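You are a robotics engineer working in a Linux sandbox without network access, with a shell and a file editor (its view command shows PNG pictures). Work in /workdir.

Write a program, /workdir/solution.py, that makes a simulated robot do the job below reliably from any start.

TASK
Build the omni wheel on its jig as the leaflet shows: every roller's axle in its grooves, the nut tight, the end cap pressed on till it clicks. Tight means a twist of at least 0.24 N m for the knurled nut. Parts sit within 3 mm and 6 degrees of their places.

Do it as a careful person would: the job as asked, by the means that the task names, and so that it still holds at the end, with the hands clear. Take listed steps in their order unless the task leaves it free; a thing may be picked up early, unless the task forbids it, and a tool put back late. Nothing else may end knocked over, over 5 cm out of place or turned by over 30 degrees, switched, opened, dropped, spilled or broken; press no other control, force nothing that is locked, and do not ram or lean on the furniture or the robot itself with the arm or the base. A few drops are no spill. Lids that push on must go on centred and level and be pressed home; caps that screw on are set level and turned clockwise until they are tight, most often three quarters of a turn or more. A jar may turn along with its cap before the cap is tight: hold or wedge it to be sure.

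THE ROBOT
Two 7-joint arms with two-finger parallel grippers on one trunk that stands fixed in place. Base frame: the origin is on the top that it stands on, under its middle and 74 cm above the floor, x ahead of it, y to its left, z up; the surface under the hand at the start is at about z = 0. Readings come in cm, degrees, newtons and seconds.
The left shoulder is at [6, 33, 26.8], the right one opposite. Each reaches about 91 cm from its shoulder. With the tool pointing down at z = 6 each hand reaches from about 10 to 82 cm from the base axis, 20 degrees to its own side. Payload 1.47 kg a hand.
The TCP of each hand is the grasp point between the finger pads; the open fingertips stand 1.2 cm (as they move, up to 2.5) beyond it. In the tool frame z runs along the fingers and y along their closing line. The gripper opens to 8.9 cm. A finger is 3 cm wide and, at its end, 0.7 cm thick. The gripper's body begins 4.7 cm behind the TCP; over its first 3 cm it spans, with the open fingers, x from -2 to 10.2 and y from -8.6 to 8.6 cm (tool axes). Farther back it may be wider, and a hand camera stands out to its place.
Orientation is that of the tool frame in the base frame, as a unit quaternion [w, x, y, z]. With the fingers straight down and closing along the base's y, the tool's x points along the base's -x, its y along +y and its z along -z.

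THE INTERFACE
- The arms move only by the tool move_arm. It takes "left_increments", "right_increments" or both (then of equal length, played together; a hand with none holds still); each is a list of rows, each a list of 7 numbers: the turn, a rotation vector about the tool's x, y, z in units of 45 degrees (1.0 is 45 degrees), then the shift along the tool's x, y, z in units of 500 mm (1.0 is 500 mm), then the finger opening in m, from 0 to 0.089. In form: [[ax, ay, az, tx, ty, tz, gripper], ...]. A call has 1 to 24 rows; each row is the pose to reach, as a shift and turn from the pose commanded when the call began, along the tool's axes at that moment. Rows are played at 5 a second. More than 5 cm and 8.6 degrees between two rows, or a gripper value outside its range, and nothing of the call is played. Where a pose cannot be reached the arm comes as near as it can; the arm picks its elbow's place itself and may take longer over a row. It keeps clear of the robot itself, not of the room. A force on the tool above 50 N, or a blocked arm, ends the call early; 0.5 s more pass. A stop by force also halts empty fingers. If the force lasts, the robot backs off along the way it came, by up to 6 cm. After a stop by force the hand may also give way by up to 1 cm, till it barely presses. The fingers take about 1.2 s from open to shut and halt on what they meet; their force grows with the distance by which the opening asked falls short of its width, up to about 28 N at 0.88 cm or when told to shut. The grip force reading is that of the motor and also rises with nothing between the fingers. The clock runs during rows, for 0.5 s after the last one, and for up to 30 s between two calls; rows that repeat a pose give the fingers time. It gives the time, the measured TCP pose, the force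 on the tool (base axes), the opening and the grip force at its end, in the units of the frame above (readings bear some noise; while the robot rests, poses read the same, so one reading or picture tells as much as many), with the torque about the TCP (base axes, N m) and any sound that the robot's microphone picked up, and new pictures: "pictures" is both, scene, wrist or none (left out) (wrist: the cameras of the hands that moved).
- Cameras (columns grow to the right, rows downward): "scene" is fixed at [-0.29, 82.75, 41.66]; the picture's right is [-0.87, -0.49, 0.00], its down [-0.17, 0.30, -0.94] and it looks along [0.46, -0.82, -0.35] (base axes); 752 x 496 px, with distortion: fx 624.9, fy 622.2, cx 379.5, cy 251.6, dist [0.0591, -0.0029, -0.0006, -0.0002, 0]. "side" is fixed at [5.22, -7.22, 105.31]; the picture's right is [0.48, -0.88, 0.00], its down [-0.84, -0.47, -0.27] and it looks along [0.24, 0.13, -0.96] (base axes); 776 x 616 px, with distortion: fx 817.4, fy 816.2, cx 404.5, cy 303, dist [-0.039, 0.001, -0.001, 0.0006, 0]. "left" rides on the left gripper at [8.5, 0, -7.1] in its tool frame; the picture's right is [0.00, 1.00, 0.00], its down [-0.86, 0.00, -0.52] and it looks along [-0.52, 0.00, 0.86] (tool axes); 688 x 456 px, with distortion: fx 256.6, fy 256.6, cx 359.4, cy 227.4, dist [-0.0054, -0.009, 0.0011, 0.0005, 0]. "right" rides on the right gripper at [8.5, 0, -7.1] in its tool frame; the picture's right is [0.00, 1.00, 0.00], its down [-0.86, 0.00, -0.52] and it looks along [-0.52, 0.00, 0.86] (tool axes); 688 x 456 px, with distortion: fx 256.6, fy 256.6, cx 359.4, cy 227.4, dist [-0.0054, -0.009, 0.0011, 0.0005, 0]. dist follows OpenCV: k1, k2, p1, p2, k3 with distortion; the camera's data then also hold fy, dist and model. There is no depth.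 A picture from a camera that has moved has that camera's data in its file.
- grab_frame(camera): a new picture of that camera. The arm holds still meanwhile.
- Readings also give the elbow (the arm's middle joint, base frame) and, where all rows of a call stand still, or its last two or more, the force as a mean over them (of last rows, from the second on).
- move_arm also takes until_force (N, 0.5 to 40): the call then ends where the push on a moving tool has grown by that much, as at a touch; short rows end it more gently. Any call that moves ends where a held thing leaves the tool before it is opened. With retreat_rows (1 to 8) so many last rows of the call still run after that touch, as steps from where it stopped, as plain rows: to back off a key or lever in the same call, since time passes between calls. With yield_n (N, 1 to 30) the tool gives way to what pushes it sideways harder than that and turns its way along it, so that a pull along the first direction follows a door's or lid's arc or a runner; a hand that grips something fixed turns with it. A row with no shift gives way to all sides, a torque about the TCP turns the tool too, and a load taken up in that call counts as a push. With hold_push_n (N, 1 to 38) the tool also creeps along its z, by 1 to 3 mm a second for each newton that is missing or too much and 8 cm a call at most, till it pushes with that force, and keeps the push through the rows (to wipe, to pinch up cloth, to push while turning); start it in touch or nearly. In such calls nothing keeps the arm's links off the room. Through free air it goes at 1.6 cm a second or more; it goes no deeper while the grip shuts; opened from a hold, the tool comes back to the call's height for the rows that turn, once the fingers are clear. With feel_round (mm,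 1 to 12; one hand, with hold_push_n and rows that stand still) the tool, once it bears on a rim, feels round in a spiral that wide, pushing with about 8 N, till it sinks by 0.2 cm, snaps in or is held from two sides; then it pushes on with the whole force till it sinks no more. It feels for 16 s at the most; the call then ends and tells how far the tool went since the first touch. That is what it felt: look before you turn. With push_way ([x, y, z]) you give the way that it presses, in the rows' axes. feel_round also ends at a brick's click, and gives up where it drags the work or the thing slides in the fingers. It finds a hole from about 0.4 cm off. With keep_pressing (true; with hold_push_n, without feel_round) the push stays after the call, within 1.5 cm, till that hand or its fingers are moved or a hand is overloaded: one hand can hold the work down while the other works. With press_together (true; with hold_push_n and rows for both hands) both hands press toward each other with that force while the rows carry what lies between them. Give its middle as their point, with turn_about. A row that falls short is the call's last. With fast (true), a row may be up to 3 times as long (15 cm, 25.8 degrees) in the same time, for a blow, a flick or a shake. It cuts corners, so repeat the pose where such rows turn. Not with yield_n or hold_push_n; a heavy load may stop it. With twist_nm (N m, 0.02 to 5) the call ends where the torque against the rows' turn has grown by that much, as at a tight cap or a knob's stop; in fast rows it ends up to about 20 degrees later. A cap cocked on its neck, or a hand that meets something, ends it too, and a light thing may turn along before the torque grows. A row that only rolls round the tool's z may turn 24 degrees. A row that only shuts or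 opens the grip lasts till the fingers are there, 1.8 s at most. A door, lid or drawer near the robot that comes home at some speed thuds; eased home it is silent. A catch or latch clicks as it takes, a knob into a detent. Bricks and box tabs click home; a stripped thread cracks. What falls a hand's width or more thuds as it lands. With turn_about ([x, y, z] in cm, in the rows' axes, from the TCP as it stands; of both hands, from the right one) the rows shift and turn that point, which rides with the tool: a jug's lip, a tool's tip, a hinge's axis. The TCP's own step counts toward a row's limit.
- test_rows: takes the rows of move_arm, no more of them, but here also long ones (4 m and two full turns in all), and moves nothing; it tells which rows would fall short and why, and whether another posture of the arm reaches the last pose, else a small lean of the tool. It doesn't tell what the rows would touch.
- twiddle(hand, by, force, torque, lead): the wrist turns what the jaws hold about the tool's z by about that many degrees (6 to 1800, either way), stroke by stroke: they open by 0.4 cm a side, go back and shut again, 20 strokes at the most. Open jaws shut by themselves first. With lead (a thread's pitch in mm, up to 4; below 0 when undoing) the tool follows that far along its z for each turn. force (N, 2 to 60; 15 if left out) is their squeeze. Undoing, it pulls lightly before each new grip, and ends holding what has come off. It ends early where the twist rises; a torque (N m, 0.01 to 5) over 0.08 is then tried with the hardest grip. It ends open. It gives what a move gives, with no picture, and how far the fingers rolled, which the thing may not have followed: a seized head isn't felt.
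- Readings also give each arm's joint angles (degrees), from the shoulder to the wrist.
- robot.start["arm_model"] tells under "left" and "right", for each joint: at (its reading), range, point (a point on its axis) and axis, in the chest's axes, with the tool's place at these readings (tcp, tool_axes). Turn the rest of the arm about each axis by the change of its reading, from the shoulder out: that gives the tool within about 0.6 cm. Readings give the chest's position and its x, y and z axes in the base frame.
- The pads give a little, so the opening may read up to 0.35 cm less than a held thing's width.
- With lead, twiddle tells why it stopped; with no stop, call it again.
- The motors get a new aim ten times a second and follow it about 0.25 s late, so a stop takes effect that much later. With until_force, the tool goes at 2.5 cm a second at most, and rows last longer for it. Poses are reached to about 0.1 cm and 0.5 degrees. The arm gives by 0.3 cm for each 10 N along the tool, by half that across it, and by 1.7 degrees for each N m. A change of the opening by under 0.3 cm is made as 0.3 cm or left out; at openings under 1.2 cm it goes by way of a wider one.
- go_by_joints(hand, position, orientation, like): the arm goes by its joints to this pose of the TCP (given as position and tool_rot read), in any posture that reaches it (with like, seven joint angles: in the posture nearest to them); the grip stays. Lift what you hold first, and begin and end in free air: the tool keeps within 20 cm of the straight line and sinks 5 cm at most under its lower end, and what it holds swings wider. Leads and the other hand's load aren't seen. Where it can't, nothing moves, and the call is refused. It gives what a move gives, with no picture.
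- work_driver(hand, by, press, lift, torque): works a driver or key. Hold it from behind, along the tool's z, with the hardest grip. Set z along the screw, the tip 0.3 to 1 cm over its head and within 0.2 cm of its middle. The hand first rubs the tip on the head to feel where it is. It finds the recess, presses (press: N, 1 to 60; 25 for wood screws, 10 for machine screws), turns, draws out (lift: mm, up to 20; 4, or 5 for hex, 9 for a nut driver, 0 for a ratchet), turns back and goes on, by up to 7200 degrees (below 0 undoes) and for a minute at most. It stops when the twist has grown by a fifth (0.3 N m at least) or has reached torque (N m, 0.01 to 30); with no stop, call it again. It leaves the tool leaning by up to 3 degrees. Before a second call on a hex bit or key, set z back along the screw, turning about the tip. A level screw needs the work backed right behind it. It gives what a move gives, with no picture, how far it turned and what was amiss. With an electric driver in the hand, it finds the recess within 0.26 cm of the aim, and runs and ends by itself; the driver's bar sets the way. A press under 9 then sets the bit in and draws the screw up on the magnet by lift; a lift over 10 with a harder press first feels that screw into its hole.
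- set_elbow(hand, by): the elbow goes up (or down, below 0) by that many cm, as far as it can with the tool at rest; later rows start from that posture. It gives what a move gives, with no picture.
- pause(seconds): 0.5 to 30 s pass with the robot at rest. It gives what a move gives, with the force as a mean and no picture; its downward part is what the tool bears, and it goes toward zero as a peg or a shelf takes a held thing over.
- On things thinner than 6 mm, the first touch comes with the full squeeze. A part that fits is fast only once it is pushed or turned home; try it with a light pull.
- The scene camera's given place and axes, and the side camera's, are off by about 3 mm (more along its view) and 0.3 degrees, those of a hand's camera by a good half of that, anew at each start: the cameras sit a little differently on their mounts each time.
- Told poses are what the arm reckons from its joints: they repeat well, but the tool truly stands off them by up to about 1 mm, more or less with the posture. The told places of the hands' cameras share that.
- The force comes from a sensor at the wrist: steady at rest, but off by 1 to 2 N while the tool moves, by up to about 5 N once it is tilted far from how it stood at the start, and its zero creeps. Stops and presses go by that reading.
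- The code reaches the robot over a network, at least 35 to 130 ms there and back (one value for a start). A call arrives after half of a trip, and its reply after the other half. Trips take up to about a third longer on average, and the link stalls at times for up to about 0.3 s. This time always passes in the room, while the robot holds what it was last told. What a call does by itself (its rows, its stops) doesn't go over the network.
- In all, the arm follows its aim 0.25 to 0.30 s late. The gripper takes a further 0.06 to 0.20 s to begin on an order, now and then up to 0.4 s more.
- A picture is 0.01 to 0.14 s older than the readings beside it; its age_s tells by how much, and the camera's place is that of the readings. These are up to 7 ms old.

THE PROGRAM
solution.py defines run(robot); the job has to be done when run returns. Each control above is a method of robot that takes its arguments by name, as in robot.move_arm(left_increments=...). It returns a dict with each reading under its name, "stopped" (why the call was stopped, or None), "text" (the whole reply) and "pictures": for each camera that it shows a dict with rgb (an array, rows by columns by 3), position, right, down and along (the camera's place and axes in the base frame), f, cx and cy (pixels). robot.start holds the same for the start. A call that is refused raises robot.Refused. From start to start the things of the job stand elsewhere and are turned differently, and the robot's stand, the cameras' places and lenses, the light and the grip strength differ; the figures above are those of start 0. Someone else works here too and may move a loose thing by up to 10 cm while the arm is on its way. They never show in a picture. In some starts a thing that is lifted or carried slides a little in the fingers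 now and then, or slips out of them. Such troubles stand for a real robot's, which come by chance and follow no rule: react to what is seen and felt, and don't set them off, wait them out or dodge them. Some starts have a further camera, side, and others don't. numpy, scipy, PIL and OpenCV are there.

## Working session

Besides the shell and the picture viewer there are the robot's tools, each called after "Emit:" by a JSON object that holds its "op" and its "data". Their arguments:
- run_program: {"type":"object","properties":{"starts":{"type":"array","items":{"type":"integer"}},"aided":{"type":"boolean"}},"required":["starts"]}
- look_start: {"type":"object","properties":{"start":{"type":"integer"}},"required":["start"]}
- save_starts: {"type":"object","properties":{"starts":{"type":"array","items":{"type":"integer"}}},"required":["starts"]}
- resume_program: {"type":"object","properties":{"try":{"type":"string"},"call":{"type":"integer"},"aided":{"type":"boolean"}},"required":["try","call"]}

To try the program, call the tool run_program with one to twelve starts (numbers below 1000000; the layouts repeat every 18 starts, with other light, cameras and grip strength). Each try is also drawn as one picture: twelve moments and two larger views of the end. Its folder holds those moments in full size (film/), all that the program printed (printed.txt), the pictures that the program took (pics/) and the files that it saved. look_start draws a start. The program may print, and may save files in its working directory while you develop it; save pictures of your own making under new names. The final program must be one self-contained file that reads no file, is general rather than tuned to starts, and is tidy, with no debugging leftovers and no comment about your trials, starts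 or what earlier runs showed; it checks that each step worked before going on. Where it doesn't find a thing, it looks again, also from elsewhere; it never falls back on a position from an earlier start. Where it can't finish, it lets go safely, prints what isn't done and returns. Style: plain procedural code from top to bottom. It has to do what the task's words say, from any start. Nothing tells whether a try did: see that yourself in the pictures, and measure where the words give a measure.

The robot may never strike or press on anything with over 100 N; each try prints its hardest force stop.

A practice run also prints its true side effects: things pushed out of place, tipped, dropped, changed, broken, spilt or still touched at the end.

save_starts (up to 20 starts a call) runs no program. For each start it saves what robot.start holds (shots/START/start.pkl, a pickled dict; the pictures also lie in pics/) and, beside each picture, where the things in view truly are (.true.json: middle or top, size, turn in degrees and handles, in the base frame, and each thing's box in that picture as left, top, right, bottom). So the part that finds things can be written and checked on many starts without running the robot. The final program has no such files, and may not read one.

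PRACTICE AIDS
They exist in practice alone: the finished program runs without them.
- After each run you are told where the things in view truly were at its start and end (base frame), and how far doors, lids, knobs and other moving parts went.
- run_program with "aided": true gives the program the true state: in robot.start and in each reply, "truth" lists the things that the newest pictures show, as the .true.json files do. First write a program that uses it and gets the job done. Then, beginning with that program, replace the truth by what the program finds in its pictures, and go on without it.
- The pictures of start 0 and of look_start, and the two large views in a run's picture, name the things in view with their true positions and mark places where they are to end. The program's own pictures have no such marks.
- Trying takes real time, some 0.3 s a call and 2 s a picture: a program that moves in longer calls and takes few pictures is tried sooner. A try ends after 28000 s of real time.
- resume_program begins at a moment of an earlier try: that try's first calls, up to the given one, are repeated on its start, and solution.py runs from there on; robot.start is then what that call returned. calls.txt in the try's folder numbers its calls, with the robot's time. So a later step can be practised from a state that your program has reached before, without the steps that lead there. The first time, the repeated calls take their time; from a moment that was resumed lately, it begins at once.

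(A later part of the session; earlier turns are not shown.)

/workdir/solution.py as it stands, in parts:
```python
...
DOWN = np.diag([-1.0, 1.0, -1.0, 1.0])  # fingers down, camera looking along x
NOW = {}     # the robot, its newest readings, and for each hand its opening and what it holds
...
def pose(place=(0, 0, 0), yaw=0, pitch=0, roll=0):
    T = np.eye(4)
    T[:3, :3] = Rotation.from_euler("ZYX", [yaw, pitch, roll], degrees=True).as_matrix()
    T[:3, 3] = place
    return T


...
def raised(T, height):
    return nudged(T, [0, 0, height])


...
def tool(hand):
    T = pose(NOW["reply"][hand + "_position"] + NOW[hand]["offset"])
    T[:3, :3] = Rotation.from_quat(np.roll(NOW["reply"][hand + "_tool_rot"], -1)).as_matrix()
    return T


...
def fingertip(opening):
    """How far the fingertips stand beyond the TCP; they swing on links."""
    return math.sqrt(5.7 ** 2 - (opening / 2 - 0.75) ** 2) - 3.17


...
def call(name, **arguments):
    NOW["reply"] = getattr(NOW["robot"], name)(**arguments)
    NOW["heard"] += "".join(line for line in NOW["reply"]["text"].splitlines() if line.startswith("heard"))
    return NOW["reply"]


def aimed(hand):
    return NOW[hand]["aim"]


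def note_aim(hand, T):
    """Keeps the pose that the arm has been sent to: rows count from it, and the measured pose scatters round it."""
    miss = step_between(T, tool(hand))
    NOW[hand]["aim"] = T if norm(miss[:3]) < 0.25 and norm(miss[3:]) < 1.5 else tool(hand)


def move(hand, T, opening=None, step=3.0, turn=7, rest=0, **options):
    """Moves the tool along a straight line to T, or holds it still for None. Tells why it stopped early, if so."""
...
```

Emit:
{"op": "run_program", "data": {"starts": [312,313,314,315,316,317,318,319,320,321,322,323]}}

```text
start 312: the program ran to its end; ended at 1211 s after 573 calls; force stops 0; side effects: none; picture: runs/053_start312/film.png
truly, at the start (base frame, cm): drive hub middle [41.3, -7.1, 4.5], turned 114.0 degrees; inner spider middle [10.4, -18.4, 0.8], turned -94.0 degrees; middle spider middle [36.2, -20.0, 1.5], turned -110.0 degrees; outer spider middle [32.7, -45.6, 0.5], turned -10.0 degrees; clamp washer middle [44.8, 13.5, 1.2], turned -78.0 degrees; roller middle [12.0, -4.5, 1.4], turned 140.0 degrees; roller middle [24.5, 18.3, 2.0], turned -90.0 degrees; roller middle [36.8, 1.4, 1.4], turned -15.0 degrees; roller middle [25.5, -9.0, 2.2], turned 95.0 degrees; roller middle [33.2, 23.7, 2.0], turned -87.0 degrees; roller middle [14.4, 17.8, 1.4], turned -78.0 degrees; roller middle [33.6, 14.5, 2.0], turned -87.0 degrees; roller middle [14.5, 3.0, 1.4], turned -66.0 degrees; knurled nut middle [42.4, -0.3, 0.7], turned -176.0 degrees; end cap middle [30.7, 2.8, 0.8], turned -69.0 degrees; washer rest middle [44.8, 13.5, 0.9], turned -78.0 degrees
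truly, at the end (base frame, cm): drive hub middle [29.0, -4.5, 7.3], turned 91.0 degrees; inner spider middle [29.0, -4.5, 4.2], turned -90.0 degrees; middle spider middle [29.0, -4.5, 6.5], turned -90.0 degrees; outer spider middle [29.0, -4.5, 8.4], turned 0.0 degrees; clamp washer middle [29.0, -4.5, 9.1], turned 86.0 degrees; roller middle [32.4, -1.1, 7.8], turned -135.0 degrees; roller middle [25.6, -1.1, 7.8], turned -45.0 degrees; roller middle [29.1, 0.3, 4.9], turned -90.0 degrees; roller middle [29.1, -9.4, 4.9], turned 90.0 degrees; roller middle [32.4, -8.0, 7.8], turned -45.0 degrees; roller middle [25.6, -7.9, 7.8], turned -135.0 degrees; roller middle [33.9, -4.5, 4.9], turned -180.0 degrees; roller middle [24.2, -4.6, 4.9], turned -180.0 degrees; knurled nut middle [29.0, -4.5, 10.0], turned 160.0 degrees; end cap middle [29.0, -4.5, 11.8], turned -70.0 degrees; roller holder middle [33.5, 16.7, 1.1], turned -87.0 degrees
The wheel is built.

start 313: the program ran to its end; ended at 1458 s after 687 calls; force stops 0; side effects: none; picture: runs/053_start313/film.png
truly, at the start (base frame, cm): drive hub middle [39.7, 2.9, 4.5], turned 81.0 degrees; inner spider middle [18.3, -5.5, 0.8], turned -17.0 degrees; middle spider middle [40.0, -11.9, 1.5], turned -88.0 degrees; outer spider middle [47.0, -28.8, 0.5], turned -63.0 degrees; clamp washer middle [42.8, 26.4, 1.2], turned -101.0 degrees; roller middle [6.8, 15.8, 1.4], turned 111.0 degrees; roller middle [24.9, 29.8, 2.0], turned -91.0 degrees; roller middle [24.8, 25.2, 2.0], turned -91.0 degrees; roller middle [25.1, 12.8, 1.4], turned -91.0 degrees; roller middle [41.1, 13.1, 1.4], turned 82.0 degrees; roller middle [32.5, 12.8, 1.4], turned -101.0 degrees; roller middle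 [22.3, 10.6, 1.7], turned -93.0 degrees; roller middle [15.0, 6.0, 1.4], turned -158.0 degrees; knurled nut middle [42.2, 34.9, 0.7], turned -63.0 degrees; end cap middle [44.7, -2.6, 0.8], turned -95.0 degrees; roller holder middle [34.5, 26.0, 1.1], turned -90.0 degrees
truly, at the end (base frame, cm): drive hub middle [29.0, 5.5, 7.3], turned 1.0 degrees; inner spider middle [29.0, 5.5, 4.2], turned 0.0 degrees; middle spider middle [29.0, 5.5, 6.5], turned -90.0 degrees; outer spider middle [29.0, 5.5, 8.4], turned 0.0 degrees; clamp washer middle [29.1, 5.5, 9.1], turned -165.0 degrees; roller middle [25.6, 8.9, 7.8], turned 135.0 degrees; roller middle [25.6, 2.1, 7.8], turned -134.0 degrees; roller middle [33.9, 5.5, 4.9], turned -180.0 degrees; roller middle [32.5, 2.1, 7.8], turned -45.0 degrees; roller middle [24.2, 5.4, 4.9], turned 0.0 degrees; roller middle [29.1, 0.6, 4.9], turned -90.0 degrees; roller middle [32.5, 9.0, 7.8], turned 45.0 degrees; roller middle [29.0, 10.3, 4.9], turned -90.0 degrees; knurled nut middle [29.0, 5.5, 10.0], turned -129.0 degrees; end cap middle [29.0, 5.5, 11.8], turned -95.0 degrees; roller holder middle [34.5, 26.0, 1.1], turned -90.0 degrees
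The hub has slipped out of the fingers; looking for it.
The roller has slipped out of the fingers; looking for it.
The washer has slipped out of the fingers; looking for it.
The wheel is built.

start 314: the program ran to its end; ended at 1155 s after 543 calls; force stops 0; side effects: none; picture: runs/053_start314/film.png
truly, at the start (base frame, cm): drive hub middle [38.4, -0.5, 4.5], turned -89.0 degrees; inner spider middle [19.5, -25.0, 0.8], turned -45.0 degrees; middle spider middle [35.3, -24.2, 1.5], turned -88.0 degrees; outer spider middle [20.0, -44.1, 0.5], turned 20.0 degrees; clamp washer middle [38.7, 9.0, 1.2], turned -81.0 degrees; roller middle [21.9, 0.0, 1.4], turned 102.0 degrees; roller middle [8.2, 9.5, 1.4], turned -26.0 degrees; roller middle [9.4, -5.4, 1.4], turned 152.0 degrees; roller middle [7.0, -10.7, 1.4], turned -113.0 degrees; roller middle [30.6, 17.6, 2.0], turned -89.0 degrees; roller middle [38.2, -14.4, 1.4], turned 102.0 degrees; roller middle [30.1, 2.9, 1.9], turned -9.0 degrees; roller middle [10.4, -0.5, 1.4], turned -36.0 degrees; knurled nut middle [33.6, -6.9, 0.7], turned 21.0 degrees; end cap middle [39.9, -9.3, 0.8], turned -138.0 degrees; leaflet middle [53.0, -15.3, 13.3], turned -90.0 degrees
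truly, at the end (base frame, cm): drive hub middle [24.0, -9.5, 7.3], turned -90.0 degrees; inner spider middle [24.0, -9.5, 4.2], turned 0.0 degrees; middle spider middle [24.0, -9.5, 6.5], turned -90.0 degrees; outer spider middle [24.0, -9.5, 8.4], turned -1.0 degrees; clamp washer middle [24.0, -9.4, 9.1], turned -119.0 degrees; roller middle [20.6, -6.0, 7.8], turned 135.0 degrees; roller middle [24.1, -14.3, 4.9], turned -90.0 degrees; roller middle [20.6, -12.9, 7.8], turned -135.0 degrees; roller middle [19.2, -9.5, 4.9], turned 180.0 degrees; roller middle [28.9, -9.4, 4.9], turned 180.0 degrees; roller middle [24.0, -4.7, 4.9], turned 90.0 degrees; roller middle [27.5, -6.1, 7.8], turned -135.0 degrees; roller middle [27.4, -12.9, 7.8], turned -45.0 degrees; knurled nut middle [24.0, -9.5, 10.0], turned 16.0 degrees; end cap middle [24.0, -9.5, 11.8], turned -139.0 degrees; leaflet middle [53.0, -15.3, 13.3], turned -90.0 degrees
The wheel is built.

start 315: the program ran to its end; ended at 1344 s after 639 calls; force stops 0; side effects: none; picture: runs/053_start315/film.png
truly, at the start (base frame, cm): drive hub middle [43.8, 15.2, 4.5], turned -98.0 degrees; inner spider middle [22.8, -11.8, 0.8], turned -49.0 degrees; middle spider middle [40.5, -9.5, 1.5], turned -90.0 degrees; outer spider middle [33.9, -30.4, 0.5], turned -135.0 degrees; clamp washer middle [42.8, 28.8, 1.2], turned -102.0 degrees; roller middle [34.2, 8.1, 2.2], turned -9.0 degrees; roller middle [23.0, 28.8, 2.0], turned -84.0 degrees; roller middle [9.4, 16.3, 1.4], turned -137.0 degrees; roller middle [24.1, 19.7, 2.0], turned -84.0 degrees; roller middle [35.4, 36.5, 2.0], turned -91.0 degrees; roller middle [35.3, 31.9, 2.0], turned -91.0 degrees; roller middle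 [21.4, 11.5, 1.4], turned -156.0 degrees; roller middle [35.8, 15.4, 1.4], turned 102.0 degrees; knurled nut middle [43.1, 6.0, 0.7], turned 16.0 degrees; end cap middle [21.7, 1.9, 0.8], turned -121.0 degrees; leaflet middle [58.0, 11.2, 13.3], turned -91.0 degrees
truly, at the end (base frame, cm): drive hub middle [29.0, 5.5, 7.3], turned -89.0 degrees; inner spider middle [29.0, 5.5, 4.2], turned 0.0 degrees; middle spider middle [29.0, 5.5, 6.5], turned -90.0 degrees; outer spider middle [29.0, 5.5, 8.4], turned -90.0 degrees; clamp washer middle [29.0, 5.4, 9.1], turned -80.0 degrees; roller middle [29.0, 0.6, 4.9], turned -90.0 degrees; roller middle [25.6, 8.9, 7.8], turned -45.0 degrees; roller middle [32.5, 8.8, 7.8], turned -135.0 degrees; roller middle [33.9, 5.4, 4.9], turned 180.0 degrees; roller middle [32.4, 2.0, 7.8], turned -45.0 degrees; roller middle [25.5, 2.1, 7.8], turned -135.0 degrees; roller middle [29.1, 10.3, 4.9], turned -90.0 degrees; roller middle [24.2, 5.4, 4.9], turned 179.0 degrees; knurled nut middle [29.0, 5.5, 10.0], turned -38.0 degrees; end cap middle [29.0, 5.5, 11.8], turned -121.0 degrees; roller holder middle [35.2, 29.6, 1.1], turned -91.0 degrees
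The middle spider has slipped out of the fingers; looking for it.
The outer spider has slipped out of the fingers; looking for it.
The wheel is built.

start 316: the program ran to its end; ended at 1102 s after 537 calls; force stops 0; side effects: none; picture: runs/053_start316/film.png
truly, at the start (base frame, cm): drive hub middle [9.1, 11.0, 4.5], turned 2.0 degrees; inner spider middle [16.3, -8.3, 0.8], turned -73.0 degrees; middle spider middle [38.3, -6.1, 1.5], turned -109.0 degrees; outer spider middle [28.7, -29.2, 0.5], turned -147.0 degrees; clamp washer middle [44.2, 27.1, 1.2], turned -90.0 degrees; roller middle [23.2, 30.2, 2.0], turned -89.0 degrees; roller middle [17.3, 3.5, 1.4], turned -78.0 degrees; roller middle [42.8, 9.6, 1.4], turned -102.0 degrees; roller middle [23.4, 16.4, 2.0], turned -89.0 degrees; roller middle [29.3, 10.0, 2.2], turned -105.0 degrees; roller middle [34.5, 28.1, 2.0], turned -86.0 degrees; roller middle [34.9, 23.5, 2.0], turned -86.0 degrees; roller middle [35.2, 18.9, 2.0], turned -86.0 degrees; knurled nut middle [14.1, 17.8, 0.7], turned 16.0 degrees; end cap middle [36.4, 11.8, 0.8], turned 70.0 degrees; leaflet middle [57.9, 5.1, 13.3], turned -91.0 degrees
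truly, at the end (base frame, cm): drive hub middle [29.0, 5.5, 7.3], turned 1.0 degrees; inner spider middle [29.0, 5.5, 4.2], turned -90.0 degrees; middle spider middle [29.0, 5.5, 6.5], turned -90.0 degrees; outer spider middle [29.0, 5.5, 8.4], turned 180.0 degrees; clamp washer middle [29.0, 5.6, 9.1], turned -107.0 degrees; roller middle [32.5, 8.9, 7.8], turned -135.0 degrees; roller middle [33.8, 5.5, 4.9], turned 0.0 degrees; roller middle [28.9, 0.6, 4.9], turned -90.0 degrees; roller middle [29.1, 10.4, 4.9], turned -90.0 degrees; roller middle [24.1, 5.5, 4.9], turned 0.0 degrees; roller middle [32.4, 2.0, 7.8], turned -45.0 degrees; roller middle [25.5, 2.1, 7.8], turned -135.0 degrees; roller middle [25.6, 8.9, 7.8], turned 135.0 degrees; knurled nut middle [29.0, 5.5, 10.0], turned -46.0 degrees; end cap middle [29.0, 5.5, 11.8], turned 70.0 degrees; roller holder middle [34.7, 25.8, 1.1], turned -86.0 degrees
The wheel is built.

start 317: the program ran to its end; ended at 1061 s after 537 calls; force stops 0; side effects: none; picture: runs/053_start317/film.png
truly, at the start (base frame, cm): drive hub middle [43.6, 15.7, 4.5], turned -79.0 degrees; inner spider middle [14.2, -3.7, 0.8], turned -156.0 degrees; middle spider middle [38.8, -10.1, 1.5], turned -77.0 degrees; outer spider middle [23.1, -26.1, 0.5], turned 169.0 degrees; clamp washer middle [43.6, 23.5, 1.2], turned -100.0 degrees; roller middle [18.5, 7.9, 1.4], turned 95.0 degrees; roller middle [24.5, 24.4, 1.9], turned 127.0 degrees; roller middle [21.7, 13.5, 1.4], turned -112.0 degrees; roller middle [43.0, 7.0, 1.4], turned -4.0 degrees; roller middle [34.1, 34.6, 2.0], turned -94.0 degrees; roller middle [33.1, 24.1, 1.9], turned -147.0 degrees; roller middle [26.7, -4.1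, 1.4], turned 164.0 degrees; roller middle [5.5, 13.6, 1.4], turned 0.0 degrees; knurled nut middle [41.8, 33.8, 0.7], turned -116.0 degrees; end cap middle [32.6, 15.0, 0.8], turned -143.0 degrees; leaflet middle [58.4, 5.5, 13.3], turned -90.0 degrees
truly, at the end (base frame, cm): drive hub middle [29.0, 5.5, 7.3], turned -90.0 degrees; inner spider middle [29.0, 5.5, 4.2], turned -90.0 degrees; middle spider middle [29.0, 5.5, 6.5], turned -1.0 degrees; outer spider middle [29.0, 5.5, 8.4], turned 179.0 degrees; clamp washer middle [28.9, 5.4, 9.1], turned -160.0 degrees; roller middle [24.1, 5.5, 4.9], turned 180.0 degrees; roller middle [32.3, 2.0, 7.8], turned 134.0 degrees; roller middle [29.0, 0.6, 4.9], turned -90.0 degrees; roller middle [33.8, 5.4, 4.9], turned 0.0 degrees; roller middle [25.5, 2.1, 7.8], turned -136.0 degrees; roller middle [32.4, 8.9, 7.8], turned -136.0 degrees; roller middle [29.0, 10.3, 4.9], turned -90.0 degrees; roller middle [25.6, 9.0, 7.8], turned -45.0 degrees; knurled nut middle [29.0, 5.5, 10.0], turned 166.0 degrees; end cap middle [29.0, 5.5, 11.8], turned -145.0 degrees; roller holder middle [33.6, 27.8, 1.1], turned -94.0 degrees
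The wheel is built.

start 318: the program ran to its end; ended at 1242 s after 598 calls; force stops 0; side effects: none; picture: runs/053_start318/film.png
truly, at the start (base frame, cm): drive hub middle [40.7, 8.3, 4.5], turned -174.0 degrees; inner spider middle [20.0, -20.6, 0.8], turned -17.0 degrees; middle spider middle [40.3, -9.8, 1.5], turned -91.0 degrees; outer spider middle [44.0, -31.6, 0.5], turned 163.0 degrees; clamp washer middle [44.3, 28.6, 1.2], turned -77.0 degrees; roller middle [24.5, 32.9, 2.0], turned -90.0 degrees; roller middle [24.5, 28.3, 2.0], turned -90.0 degrees; roller middle [9.6, 2.7, 1.4], turned 101.0 degrees; roller middle [23.4, 16.2, 1.7], turned 177.0 degrees; roller middle [33.5, 33.6, 2.0], turned -94.0 degrees; roller middle [31.6, 13.2, 1.4], turned -44.0 degrees; roller middle [19.9, 7.9, 1.4], turned 4.0 degrees; roller middle [26.3, -5.0, 1.4], turned 10.0 degrees; knurled nut middle [12.5, 10.6, 0.7], turned -125.0 degrees; end cap middle [40.1, 0.4, 0.8], turned 145.0 degrees; washer rest middle [44.3, 28.6, 0.9], turned -77.0 degrees
truly, at the end (base frame, cm): drive hub middle [29.0, 5.5, 7.3], turned -178.0 degrees; inner spider middle [29.0, 5.5, 4.2], turned 92.0 degrees; middle spider middle [29.0, 5.5, 6.5], turned -89.0 degrees; outer spider middle [29.0, 5.5, 8.4], turned 0.0 degrees; clamp washer middle [28.9, 5.5, 9.1], turned 155.0 degrees; roller middle [25.5, 8.9, 7.8], turned -44.0 degrees; roller middle [28.9, 10.4, 4.9], turned -88.0 degrees; roller middle [32.4, 2.0, 7.8], turned 136.0 degrees; roller middle [32.4, 8.9, 7.8], turned -134.0 degrees; roller middle [25.6, 2.0, 7.8], turned -134.0 degrees; roller middle [29.1, 0.7, 4.9], turned 92.0 degrees; roller middle [33.9, 5.6, 4.9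], turned 2.0 degrees; roller middle [24.2, 5.4, 4.9], turned -178.0 degrees; knurled nut middle [29.0, 5.5, 10.0], turned -145.0 degrees; end cap middle [29.0, 5.5, 11.8], turned 145.0 degrees; roller holder middle [33.1, 26.7, 1.1], turned -94.0 degrees
The wheel is built.

start 319: the program ran to its end; ended at 1176 s after 530 calls; force stops 0; side effects: none; picture: runs/053_start319/film.png
truly, at the start (base frame, cm): drive hub middle [36.6, -0.7, 4.5], turned -62.0 degrees; inner spider middle [5.9, -16.6, 0.8], turned 46.0 degrees; middle spider middle [34.2, -14.2, 1.5], turned -91.0 degrees; outer spider middle [43.4, -31.9, 0.5], turned -126.0 degrees; clamp washer middle [39.1, 17.1, 1.2], turned -74.0 degrees; roller middle [21.0, 26.7, 2.0], turned -88.0 degrees; roller middle [21.2, 22.1, 2.0], turned -88.0 degrees; roller middle [12.2, 7.2, 1.4], turned -101.0 degrees; roller middle [21.5, 12.9, 2.0], turned -88.0 degrees; roller middle [30.9, 28.7, 2.0], turned -93.0 degrees; roller middle [9.0, 18.9, 1.4], turned 137.0 degrees; roller middle [16.0, 2.1, 1.4], turned 91.0 degrees; roller middle [19.2, -12.1, 1.4], turned -87.0 degrees; knurled nut middle [40.2, 29.9, 0.7], turned -126.0 degrees; end cap middle [9.3, -2.9, 0.8], turned -63.0 degrees; washer rest middle [39.1, 17.1, 0.9], turned -74.0 degrees
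truly, at the end (base frame, cm): drive hub middle [24.0, 0.5, 7.3], turned -90.0 degrees; inner spider middle [24.0, 0.5, 4.2], turned 90.0 degrees; middle spider middle [24.0, 0.5, 6.5], turned -90.0 degrees; outer spider middle [24.0, 0.5, 8.4], turned -90.0 degrees; clamp washer middle [23.9, 0.6, 9.1], turned 2.0 degrees; roller middle [27.5, 3.9, 7.8], turned -135.0 degrees; roller middle [28.9, 0.4, 4.9], turned 180.0 degrees; roller middle [23.9, -4.3, 4.9], turned -91.0 degrees; roller middle [24.0, 5.4, 4.9], turned -91.0 degrees; roller middle [20.6, 4.0, 7.8], turned -46.0 degrees; roller middle [27.4, -2.9, 7.8], turned 134.0 degrees; roller middle [20.5, -2.9, 7.8], turned -135.0 degrees; roller middle [19.1, 0.6, 4.9], turned 180.0 degrees; knurled nut middle [24.0, 0.5, 10.0], turned 162.0 degrees; end cap middle [24.0, 0.5, 11.8], turned -62.0 degrees; roller holder middle [30.5, 21.8, 1.1], turned -93.0 degrees
The wheel is built.

start 320: the program ran to its end; ended at 1234 s after 562 calls; force stops 0; side effects: none; picture: runs/053_start320/film.png
truly, at the start (base frame, cm): drive hub middle [44.6, 9.2, 4.5], turned -99.0 degrees; inner spider middle [15.1, -9.8, 0.8], turned -54.0 degrees; middle spider middle [39.8, -12.8, 1.5], turned -90.0 degrees; outer spider middle [22.5, -34.6, 0.5], turned -39.0 degrees; clamp washer middle [44.3, 26.2, 1.2], turned -107.0 degrees; roller middle [24.4, 37.3, 2.0], turned -96.0 degrees; roller middle [24.0, 32.7, 2.0], turned -96.0 degrees; roller middle [38.6, 9.4, 1.4], turned -7.0 degrees; roller middle [23.1, 23.6, 2.0], turned -96.0 degrees; roller middle [20.7, 10.9, 1.4], turned 31.0 degrees; roller middle [13.7, 18.9, 1.4], turned -103.0 degrees; roller middle [36.0,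 19.2, 1.9], turned 14.0 degrees; roller middle [13.9, 8.0, 1.4], turned 49.0 degrees; knurled nut middle [43.7, 36.9, 0.7], turned -71.0 degrees; end cap middle [42.0, -1.3, 0.8], turned 70.0 degrees; washer rest middle [44.3, 26.2, 0.9], turned -107.0 degrees
truly, at the end (base frame, cm): drive hub middle [29.0, 5.5, 7.3], turned -89.0 degrees; inner spider middle [29.0, 5.5, 4.2], turned 0.0 degrees; middle spider middle [29.0, 5.5, 6.5], turned -90.0 degrees; outer spider middle [29.0, 5.5, 8.4], turned -90.0 degrees; clamp washer middle [29.0, 5.6, 9.1], turned -79.0 degrees; roller middle [25.6, 9.0, 7.8], turned -45.0 degrees; roller middle [32.5, 8.9, 7.8], turned -135.0 degrees; roller middle [33.9, 5.6, 4.9], turned 0.0 degrees; roller middle [29.0, 0.7, 4.9], turned -90.0 degrees; roller middle [29.0, 10.4, 4.9], turned -91.0 degrees; roller middle [25.6, 2.1, 7.8], turned -135.0 degrees; roller middle [32.4, 2.1, 7.8], turned 135.0 degrees; roller middle [24.2, 5.6, 4.9], turned 180.0 degrees; knurled nut middle [29.0, 5.5, 10.0], turned -135.0 degrees; end cap middle [29.0, 5.5, 11.8], turned 69.0 degrees; roller holder middle [34.5, 27.2, 1.1], turned -80.0 degrees
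The wheel is built.

start 321: the program ran to its end; ended at 1146 s after 553 calls; force stops 0; side effects: none; picture: runs/053_start321/film.png
truly, at the start (base frame, cm): drive hub middle [38.4, 13.5, 4.5], turned -82.0 degrees; inner spider middle [18.0, -17.2, 0.8], turned -76.0 degrees; middle spider middle [34.2, -14.0, 1.5], turned -92.0 degrees; outer spider middle [22.9, -37.0, 0.5], turned -141.0 degrees; clamp washer middle [38.3, 20.9, 1.2], turned -95.0 degrees; roller middle [4.9, 13.6, 1.4], turned 8.0 degrees; roller middle [19.5, 23.3, 2.0], turned -90.0 degrees; roller middle [18.8, 2.2, 2.2], turned 162.0 degrees; roller middle [11.4, -6.2, 1.4], turned -131.0 degrees; roller middle [27.7, 27.7, 2.0], turned -82.0 degrees; roller middle [28.4, 23.2, 2.0], turned -82.0 degrees; roller middle [29.0, 18.6, 2.0], turned -82.0 degrees; roller middle [29.3, 9.8, 1.4], turned 20.0 degrees; knurled nut middle [39.9, 31.2, 0.7], turned -94.0 degrees; end cap middle [36.2, -0.9, 0.8], turned -38.0 degrees; leaflet middle [53.2, -1.2, 13.3], turned -89.0 degrees
truly, at the end (base frame, cm): drive hub middle [24.0, 0.5, 7.3], turned -89.0 degrees; inner spider middle [24.0, 0.5, 4.2], turned -90.0 degrees; middle spider middle [24.0, 0.5, 6.5], turned -90.0 degrees; outer spider middle [24.0, 0.5, 8.4], turned -90.0 degrees; clamp washer middle [24.0, 0.4, 9.1], turned 84.0 degrees; roller middle [20.6, 3.9, 7.8], turned 135.0 degrees; roller middle [20.6, -3.0, 7.8], turned -135.0 degrees; roller middle [24.0, 5.4, 4.9], turned 90.0 degrees; roller middle [28.9, 0.5, 4.9], turned 0.0 degrees; roller middle [27.5, -2.9, 7.8], turned -45.0 degrees; roller middle [27.4, 3.9, 7.8], turned -134.0 degrees; roller middle [24.1, -4.4,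 4.9], turned -90.0 degrees; roller middle [19.2, 0.5, 4.9], turned 0.0 degrees; knurled nut middle [24.0, 0.5, 10.0], turned -161.0 degrees; end cap middle [24.0, 0.5, 11.8], turned -37.0 degrees; roller holder middle [28.7, 20.8, 1.1], turned -82.0 degrees
The wheel is built.

start 322: the program ran to its end; ended at 1186 s after 585 calls; force stops 0; side effects: none; picture: runs/053_start322/film.png
truly, at the start (base frame, cm): drive hub middle [37.0, 12.9, 4.5], turned -85.0 degrees; inner spider middle [19.7, -15.9, 0.8], turned -66.0 degrees; middle spider middle [35.5, -14.5, 1.5], turned -90.0 degrees; outer spider middle [22.3, -35.9, 0.5], turned -163.0 degrees; clamp washer middle [37.0, 21.6, 1.2], turned -113.0 degrees; roller middle [2.9, 14.6, 1.4], turned -24.0 degrees; roller middle [20.6, 24.2, 2.0], turned -86.0 degrees; roller middle [20.9, 19.6, 2.0], turned -86.0 degrees; roller middle [28.8, -3.6, 2.2], turned 134.0 degrees; roller middle [38.6, 0.4, 1.4], turned 166.0 degrees; roller middle [21.4, 4.0, 2.2], turned 155.0 degrees; roller middle [12.2, 12.5, 1.4], turned 163.0 degrees; roller middle [28.5, 7.8, 1.5], turned 166.0 degrees; knurled nut middle [44.1, 29.6, 0.7], turned -100.0 degrees; end cap middle [40.2, 7.2, 0.8], turned -40.0 degrees; washer rest middle [37.0, 21.6, 0.9], turned -113.0 degrees
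truly, at the end (base frame, cm): drive hub middle [24.0, 0.5, 7.3], turned -89.0 degrees; inner spider middle [24.0, 0.5, 4.2], turned 0.0 degrees; middle spider middle [24.0, 0.5, 6.5], turned -90.0 degrees; outer spider middle [23.9, 0.5, 8.4], turned -180.0 degrees; clamp washer middle [24.0, 0.5, 9.1], turned -48.0 degrees; roller middle [27.5, -2.9, 7.8], turned 135.0 degrees; roller middle [20.6, 3.9, 7.8], turned -44.0 degrees; roller middle [27.4, 4.0, 7.8], turned -135.0 degrees; roller middle [24.0, 5.3, 4.9], turned -90.0 degrees; roller middle [19.1, 0.4, 4.9], turned -180.0 degrees; roller middle [20.5, -2.9, 7.8], turned -135.0 degrees; roller middle [24.1, -4.4, 4.9], turned 90.0 degrees; roller middle [28.9, 0.5, 4.9], turned -180.0 degrees; knurled nut middle [24.0, 0.5, 10.0], turned -150.0 degrees; end cap middle [24.0, 0.5, 11.8], turned -85.0 degrees; washer rest middle [37.0, 21.6, 0.9], turned -113.0 degrees
The wheel is built.

start 323: the program ran to its end; ended at 1271 s after 579 calls; force stops 0; side effects: none; picture: runs/053_start323/film.png
truly, at the start (base frame, cm): drive hub middle [41.0, 14.9, 4.5], turned 30.0 degrees; inner spider middle [19.9, -12.2, 0.8], turned 126.0 degrees; middle spider middle [39.9, -16.3, 1.5], turned -177.0 degrees; outer spider middle [39.1, -35.9, 0.5], turned -116.0 degrees; clamp washer middle [43.9, 30.1, 1.2], turned -94.0 degrees; roller middle [26.5, 32.8, 2.0], turned -91.0 degrees; roller middle [14.1, 24.7, 1.4], turned 178.0 degrees; roller middle [13.7, 0.6, 1.4], turned 9.0 degrees; roller middle [30.6, 10.3, 2.2], turned -8.0 degrees; roller middle [35.4, 36.4, 2.0], turned -87.0 degrees; roller middle [35.7, 31.8, 2.0], turned -87.0 degrees; roller middle [24.2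, 5.0, 2.2], turned 19.0 degrees; roller middle [35.5, 24.8, 1.9], turned 8.0 degrees; knurled nut middle [31.1, -5.5, 0.7], turned 171.0 degrees; end cap middle [17.3, 6.8, 0.8], turned -25.0 degrees; washer rest middle [43.9, 30.1, 0.9], turned -94.0 degrees
truly, at the end (base frame, cm): drive hub middle [29.0, 5.5, 7.3], turned 1.0 degrees; inner spider middle [29.0, 5.5, 4.2], turned -179.0 degrees; middle spider middle [29.0, 5.5, 6.5], turned -90.0 degrees; outer spider middle [29.0, 5.5, 8.4], turned 0.0 degrees; clamp washer middle [29.0, 5.5, 9.1], turned -3.0 degrees; roller middle [25.6, 8.9, 7.8], turned -45.0 degrees; roller middle [32.4, 2.0, 7.8], turned 135.0 degrees; roller middle [29.1, 0.6, 4.9], turned 91.0 degrees; roller middle [29.0, 10.3, 4.9], turned -90.0 degrees; roller middle [25.6, 2.0, 7.8], turned 45.0 degrees; roller middle [33.9, 5.6, 4.9], turned 0.0 degrees; roller middle [24.2, 5.4, 4.9], turned 0.0 degrees; roller middle [32.5, 8.9, 7.8], turned 45.0 degrees; knurled nut middle [29.0, 5.5, 10.0], turned 159.0 degrees; end cap middle [29.0, 5.5, 11.8], turned -25.0 degrees; roller holder middle [35.8, 29.4, 1.1], turned -87.0 degrees
The inner spider has slipped out of the fingers; looking for it.
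The wheel is built.
```

```bash
cd /workdir && ls runs/053_start312 && grep -n "twiddle" runs/053_start312/calls.txt | cut -c1-400; tail -14 runs/053_start312/calls.txt | cut -c1-300; cat src/i_finish.py
```

```text
calls.txt
film
film.png
pics
printed.txt
solution.py
519:519 938.7 s twiddle
520:520 1014.0 s twiddle
529:529 1066.0 s twiddle
530:530 1130.8 s twiddle
560 1188.3 s move_arm
561 1188.4 s grab_frame
562 1191.6 s move_arm
563 1192.4 s move_arm
564 1195.6 s move_arm
565 1197.7 s move_arm
566 1199.3 s move_arm
567 1200.7 s move_arm
568 1201.7 s move_arm
569 1201.7 s grab_frame
570 1203.0 s move_arm
571 1203.1 s grab_frame
572 1204.3 s move_arm
573 1211.3 s go_by_joints
def meets_thread(hand):
    """Lowers the nut on till it sits on the thread; the wrong way up it slides past it."""
    stopped = move(hand, raised(aimed(hand), -0.8), step=0.08, until_force=3)
    log("  thread at %.2f" % (load_height(hand) - STACK["nut"][0]), bool(stopped), forces(hand))  # dbg
    return bool(stopped) and holds(hand)


def at_nut(hand):
    return pose([*seat("nut", 0)[:2, 3], 9.9 + fingertip(3.2)], yaw_of(aimed(hand) @ DOWN)) @ DOWN


def onto_nut(hand):
    T = at_nut(hand)
    move(hand, raised(T, max(0, aimed(hand)[2, 3] - T[2, 3])))
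    move(hand, T, step=0.3, until_force=6)


def off_nut(hand):
    """Lets go of the nut and gives views of the wheel."""
    grip(hand, 4.8)
    move(hand, raised(at_nut(hand), 5))
    return look_at_wheel(hand)


def square_up(hand, views):
    """Tightening takes up the hub's play on the jig. Turns the whole wheel back, too lightly to loosen the nut."""
    for _ in range(3):
        askew = (yaw_of(top_layer()[0]["pose"]) - yaw_of(built()[0]["pose"]) + 45) % 90 - 45
        log("  askew %.1f" % askew, versus(top_layer()[0]))  # dbg
        if askew > -1.5:
            break
        onto_nut(hand)
        grip(hand, 2.8)
        move(hand, nudged(aimed(hand), [0, 0, 0, 0, 0, min(6, -askew)]), turn=0.4, twist_nm=0.08)
        log("  turned back", NOW["reply"]["stopped"], forces(hand), NOW["reply"][hand + "_gripper_force"])  # dbg
        views = off_nut(hand)
    return views


def screw_down(hand, thing):
    """Runs the nut, which has been started on the stud, down and tightens it. Tells whether it is seen to be down."""
    grip(hand, 4.8)
    NOW[hand]["thing"] = None
    for attempt in range(3):
        onto_nut(hand)
        for turn in [-360] * (attempt > 0) + [900] * 5:
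            stopped = call("twiddle", hand=hand, by=turn, force=15, torque=0.35 if turn > 0 else 0.8,
                           lead=math.copysign(1.5, turn))["stopped"]
            note_aim(hand, tool(hand))
            log("  twiddled", turn, stopped, forces(hand))  # dbg
            if stopped and turn > 0:
                break
        views = off_nut(hand)
        miss, merit = miss_from_seat(thing, seat("nut", 0), views)
        log("  nut", miss, "merit %.2f" % merit, versus(thing))  # dbg
        log("  truth", [(u["name"], u["yaw"]) for u in _TRUTH[0] if u["name"] in ("knurled nut", "drive hub")])  # dbg
        if merit < SURE or norm(miss[:2]) > 0.5:
            forget(thing)
            return False
        if "rose to the torque" in str(stopped) and miss[2] < 0.27:
            views = square_up(hand, views)
            log("  truth", [(u["name"], u["yaw"]) for u in _TRUTH[0] if u["name"] in ("knurled nut", "drive hub")])  # dbg
            return check_seat(thing, seat("nut", 0), views)
    raise RuntimeError("the nut is on the stud but doesn't run down tight")


def press_on(hand):
    """Presses the held cap onto the stud till it clicks."""
    NOW["heard"] = ""
    move(hand, raised(aimed(hand), -1.0), step=0.08, until_force=3)
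    for press, force in ((feel, 14), (push, 20), (feel, 26)):
        if holds(hand) and not clicked():
            press(hand, force)
            log("  pressed", force, "%.2f" % (load_height(hand) - STACK["cap"][0]), forces(hand))  # dbg
    return clicked()


def clicked():
    return "snap" in NOW["heard"] or "click" in NOW["heard"]


def build_in(hand, step):
    """Puts the held part into the wheel; if it won't go in, puts it down on the table."""
    thing, (kind, slot) = NOW[hand]["thing"], step
    _, entry, release = STACK[kind]
    thing["step"], stuck = step, 0
    for _ in range(3):
        turn = line_up(hand, slot)
        if turn is None:
            break
        checkpoint("over_" + kind) if kind in ("nut", "cap") else None  # dbg
        target = seat(kind, slot) @ turn
        if kind == "cap":
            home = press_on(hand)
        else:
            home = lower_in(hand, target[2, 3] + entry, target[2, 3] + release, 0.5 if kind == "hub" else 0.24)
        if home and (kind != "nut" or meets_thread(hand)):
            thing["pose"] = target
            if kind == "nut":
                return screw_down(hand, thing)
            let_go(hand)
            views = look_at_wheel(hand)
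            return check_seat(thing, seat(kind, slot) @ turn, views)
        stuck += 1
        move(hand, raised(aimed(hand), 4), step=0.4)
    lift(hand)
    if check_load(hand):
        set_down(hand)
        if stuck > 2 and kind in ("nut", "cap"):  # it must be upside down
            thing["pose"] = thing["pose"] @ pose([0, 0, shape(kind)["high"][2] - 0.1], roll=180)
    if stuck > 1 and "spider" in kind:
        check_rollers(hand)
    return False
```

View /workdir/runs/053_start313/film.png

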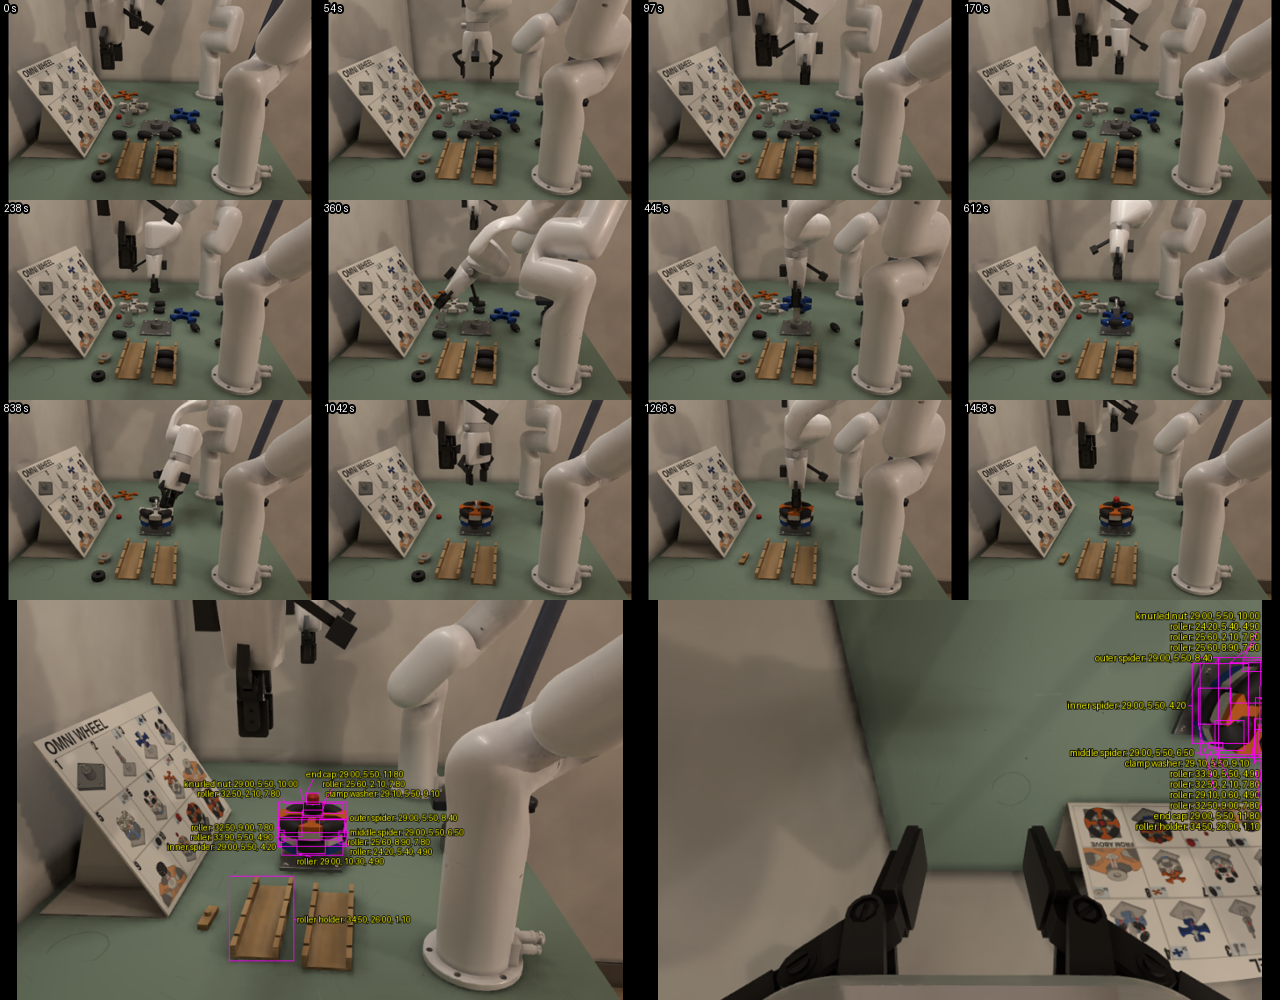

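```bash
cd /workdir && for d in runs/053_start3* runs/046_start3*; do echo -n "$d: "; grep twiddle $d/calls.txt | awk '{printf "%s(%s) ", $1, $2}'; echo; done; cmp solution.py runs/053_start312/solution.py && echo identical; grep -h "twiddle\|  nut " runs/04[4-5]_*/log.txt | cut -c1-330 | head -60
```

```text
runs/053_start312: 519(938.7) 520(1014.0) 529(1066.0) 530(1130.8) 
runs/053_start313: 642(1265.9) 643(1329.1) 644(1378.5) 
runs/053_start314: 497(958.1) 498(1033.8) 499(1071.9) 
runs/053_start315: 593(1144.2) 594(1208.6) 595(1257.8) 
runs/053_start316: 492(887.9) 493(951.0) 494(1022.5) 
runs/053_start317: 484(865.1) 485(943.9) 486(983.0) 
runs/053_start318: 543(1017.7) 544(1091.4) 545(1143.6) 
runs/053_start319: 470(938.5) 471(1002.5) 472(1052.5) 
runs/053_start320: 517(1015.6) 518(1092.1) 519(1142.1) 
runs/053_start321: 498(923.7) 499(986.5) 500(1045.8) 
runs/053_start322: 540(994.9) 541(1057.0) 542(1105.8) 
runs/053_start323: 534(1062.2) 535(1137.2) 536(1189.6) 
runs/046_start300: 574(1071.1) 575(1134.7) 576(1184.5) 
runs/046_start301: 482(874.3) 483(939.0) 484(987.4) 
runs/046_start302: 518(942.5) 519(1005.8) 520(1060.8) 
runs/046_start303: 505(920.0) 506(985.4) 507(1035.4) 
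runs/046_start304: 546(1021.6) 547(1098.9) 548(1140.1) 
runs/046_start305: 531(959.7) 532(1025.2) 533(1074.8) 
runs/046_start306: 473(880.3) 474(956.1) 475(1004.5) 
runs/046_start307: 483(848.3) 484(920.4) 485(969.5) 
runs/046_start308: 503(875.3) 504(941.4) 505(1003.0) 
runs/046_start309: 493(890.5) 494(956.5) 495(1023.9) 496(1037.5) 
runs/046_start310: 
runs/046_start311: 530(949.3) 531(1012.4) 532(1051.1) 
identical
[517 t948 r1438]       twiddle stopped=None | fingers rolled: 900.0 | strokes: 6
[517 t948 r1438]   twiddled 900 None F [-0.2, -0.2, 0.1] M [0.04, -0.04, 0.01] w 4.83
[518 t1022 r1581]       twiddle stopped=None | fingers rolled: 792.0 | strokes: 8
[518 t1022 r1581]   twiddled 900 None F [-0.2, 0.0, 0.2] M [-0.01, -0.03, 0.01] w 4.83
[486 t904 r1478]       twiddle stopped=None | fingers rolled: 900.0 | strokes: 6
[486 t904 r1478]   twiddled 900 None F [-0.2, -0.6, -0.1] M [0.08, -0.02, -0.02] w 5.08
[487 t968 r1590]       twiddle stopped=None | fingers rolled: 674.0 | strokes: 6
[487 t968 r1590]   twiddled 900 None F [-0.2, -0.3, 0.0] M [0.04, -0.01, -0.02] w 5.05
[465 t848 r1322]       twiddle stopped=None | fingers rolled: 900.0 | strokes: 6
[465 t848 r1322]   twiddled 900 None F [-0.5, -0.3, -0.2] M [0.04, -0.08, 0.0] w 5.05
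[466 t913 r1447]       twiddle stopped=None | fingers rolled: 900.0 | strokes: 6
[466 t913 r1447]   twiddled 900 None F [-0.2, -0.5, -0.7] M [0.07, -0.05, 0.0] w 5.09
[467 t960 r1535]       twiddle stopped=the twist at the wrist rose to the torque asked for | fingers rolled: 388.0 | strokes: 5 | stopped: the twist at the wrist rose to the torque asked for
[467 t960 r1535]   twiddled 900 the twist at the wrist rose to the torque asked for F [-0.8, -0.3, -0.4] M [0.03, -0.13, 0.0] w 5.02
[479 t868 r1390]       twiddle stopped=None | fingers rolled: 900.0 | strokes: 6
[479 t868 r1390]   twiddled 900 None F [-0.1, 0.2, 0.2] M [-0.03, -0.02, 0.01] w 4.76
[480 t933 r1504]       twiddle stopped=None | fingers rolled: 820.0 | strokes: 7
[480 t933 r1504]   twiddled 900 None F [-0.2, 0.2, 0.1] M [-0.03, -0.03, 0.01] w 4.76
[547 t1015 r1486]       twiddle stopped=None | fingers rolled: 900.0 | strokes: 6
[547 t1015 r1486]   twiddled 900 None F [-0.6, -0.6, -0.9] M [0.08, -0.08, 0.03] w 5.06
[548 t1078 r1595]       twiddle stopped=None | fingers rolled: 686.0 | strokes: 6
[548 t1078 r1595]   twiddled 900 None F [-0.4, -0.2, -0.6] M [0.02, -0.07, 0.03] w 5.06
[480 t932 r1399]       twiddle stopped=None | fingers rolled: 900.0 | strokes: 7
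[480 t932 r1399]   twiddled 900 None F [0.3, 0.1, -0.1] M [-0.02, 0.04, 0.0] w 5.03
[481 t996 r1523]       twiddle stopped=None | fingers rolled: 588.0 | strokes: 7
[481 t996 r1523]   twiddled 900 None F [-0.1, 0.0, 0.3] M [0.01, -0.02, -0.02] w 5.00
[518 t979 r1452]       twiddle stopped=None | fingers rolled: 900.0 | strokes: 6
[518 t979 r1452]   twiddled 900 None F [0.0, 1.1, 0.2] M [-0.18, 0.0, -0.01] w 5.07
[519 t1044 r1568]       twiddle stopped=None | fingers rolled: 710.0 | strokes: 6
[519 t1044 r1568]   twiddled 900 None F [-0.3, 1.3, -0.1] M [-0.19, -0.05, -0.01] w 5.04
[495 t936 r1481]       twiddle stopped=None | fingers rolled: 900.0 | strokes: 7
[495 t936 r1481]   twiddled 900 None F [-0.1, 0.0, 0.6] M [0.03, -0.02, 0.0] w 4.73
[496 t1015 r1653]       twiddle stopped=None | fingers rolled: 729.0 | strokes: 8
[496 t1015 r1653]   twiddled 900 None F [0.5, 0.1, 0.0] M [0.01, 0.08, 0.0] w 4.67
[517 t956 r1424]       twiddle stopped=None | fingers rolled: 900.0 | strokes: 6
[517 t956 r1424]   twiddled 900 None F [-0.4, -0.3, -0.2] M [0.03, -0.08, 0.0] w 4.84
[518 t1021 r1542]       twiddle stopped=None | fingers rolled: 900.0 | strokes: 6
[518 t1021 r1542]   twiddled 900 None F [-0.1, -0.2, -0.2] M [0.01, -0.02, 0.01] w 4.89
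[509 t935 r1426]       twiddle stopped=None | fingers rolled: 900.0 | strokes: 6
[509 t935 r1426]   twiddled 900 None F [-0.6, 0.3, 0.3] M [-0.05, -0.06, 0.01] w 4.83
[510 t999 r1544]       twiddle stopped=None | fingers rolled: 696.0 | strokes: 6
[510 t999 r1544]   twiddled 900 None F [-0.6, 0.6, 0.5] M [-0.1, -0.07, 0.01] w 4.83
[503 t945 r1526]       twiddle stopped=None | fingers rolled: 900.0 | strokes: 7
[503 t945 r1526]   twiddled 900 None F [-0.6, 1.1, 0.2] M [-0.16, -0.09, 0.0] w 4.79
[702 t1310 r1794]       twiddle stopped=None | fingers rolled: 900.0 | strokes: 6
[702 t1310 r1794]   twiddled 900 None F [-0.1, 0.4, 0.0] M [-0.07, -0.01, -0.02] w 5.07
[703 t1374 r1951]       twiddle stopped=None | fingers rolled: 900.0 | strokes: 6
[703 t1374 r1951]   twiddled 900 None F [0.2, 0.5, -0.3] M [-0.07, 0.03, -0.02] w 5.11
[704 t1421 r2070]       twiddle stopped=the twist at the wrist rose to the torque asked for | fingers rolled: 383.0 | strokes: 5 | stopped: the twist at the wrist rose to the torque asked for
[704 t1421 r2070]   twiddled 900 the twist at the wrist rose to the torque asked for F [0.1, 0.2, -0.4] M [-0.04, 0.01, -0.02] w 5.11
[710 t1426 r2080]   nut [-0.01 -0.03  0.08 -0.16  0.58  9.78] merit 0.72 | true-est [-0.01  0.02 -0.08] dyaw 29.8 tilt 0
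[506 t895 r1268]       twiddle stopped=None | fingers rolled: 900.0 | strokes: 6
[506 t895 r1268]   twiddled 900 None F [-0.3, -0.1, 0.1] M [0.05, -0.05, 0.01] w 4.75
[507 t962 r1375]       twiddle stopped=None | fingers rolled: 832.0 | strokes: 7
[507 t962 r1375]   twiddled 900 None F [-0.1, -0.2, 0.4] M [0.05, -0.01, 0.01] w 4.75
[508 t1011 r1454]       twiddle stopped=the twist at the wrist rose to the torque asked for | fingers rolled: 412.0 | strokes: 5 | stopped: the twist at the wrist rose to the torque asked for
[508 t1011 r1454]   twiddled 900 the twist at the wrist rose to the torque asked for F [-0.2, -0.3, 0.2] M [0.09, -0.03, 0.0] w 4.75
[514 t1016 r1463]   nut [ 0.    0.02  0.01 -0.33 -0.77 13.54] merit 0.67 | true-est [ 0.01 -0.05 -0.01] dyaw 0.6 tilt 0
[550 t952 r1343]       twiddle stopped=None | fingers rolled: 900.0 | strokes: 6
[550 t952 r1343]   twiddled 900 None F [0.4, 0.3, 0.3] M [-0.06, 0.08, 0.0] w 4.84
```

```bash
cd /workdir && cp solution.py /tmp/solution_final.py && cp solution.py /tmp/probe.py && cat >> /tmp/probe.py <<'EOF'


def run(robot):
    def truth():
        r = robot.grab_frame(camera="scene")
        print([(u["name"], u["yaw"], u["centre"][2]) for u in r["truth"] if u["name"] in ("knurled nut", "drive hub", "outer spider", "end cap")])
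    NOW.update(robot=robot, reply=robot.start, heard="")
    hand = "right"
    NOW[hand] = {"opening": 5.0, "offset": np.zeros(3), "thing": None}
    call("go_by_joints", hand=hand, position=[29.0, -4.5, 22], orientation=[0, 0, 1, 0], like=[25, -10, 0, 130, 0, 60, -150])
    note_aim(hand, tool(hand))
    move(hand, pose([29.0, -4.5, 17]) @ DOWN)
    move(hand, pose([29.0, -4.5, 9.9 + fingertip(3.2)]) @ DOWN, step=0.3, until_force=6)
    truth()
    for torque in (0.24, 0.24, 0.3):
        r = call("twiddle", hand=hand, by=90, force=15, torque=torque, lead=1.5)
        print(torque, r["stopped"], [l for l in r["text"].splitlines() if "rolled" in l])
        truth()
    note_aim(hand, tool(hand))
    move(hand, raised(aimed(hand), 10))
EOF
cp /tmp/probe.py solution.py
```

```text
(no output)
```

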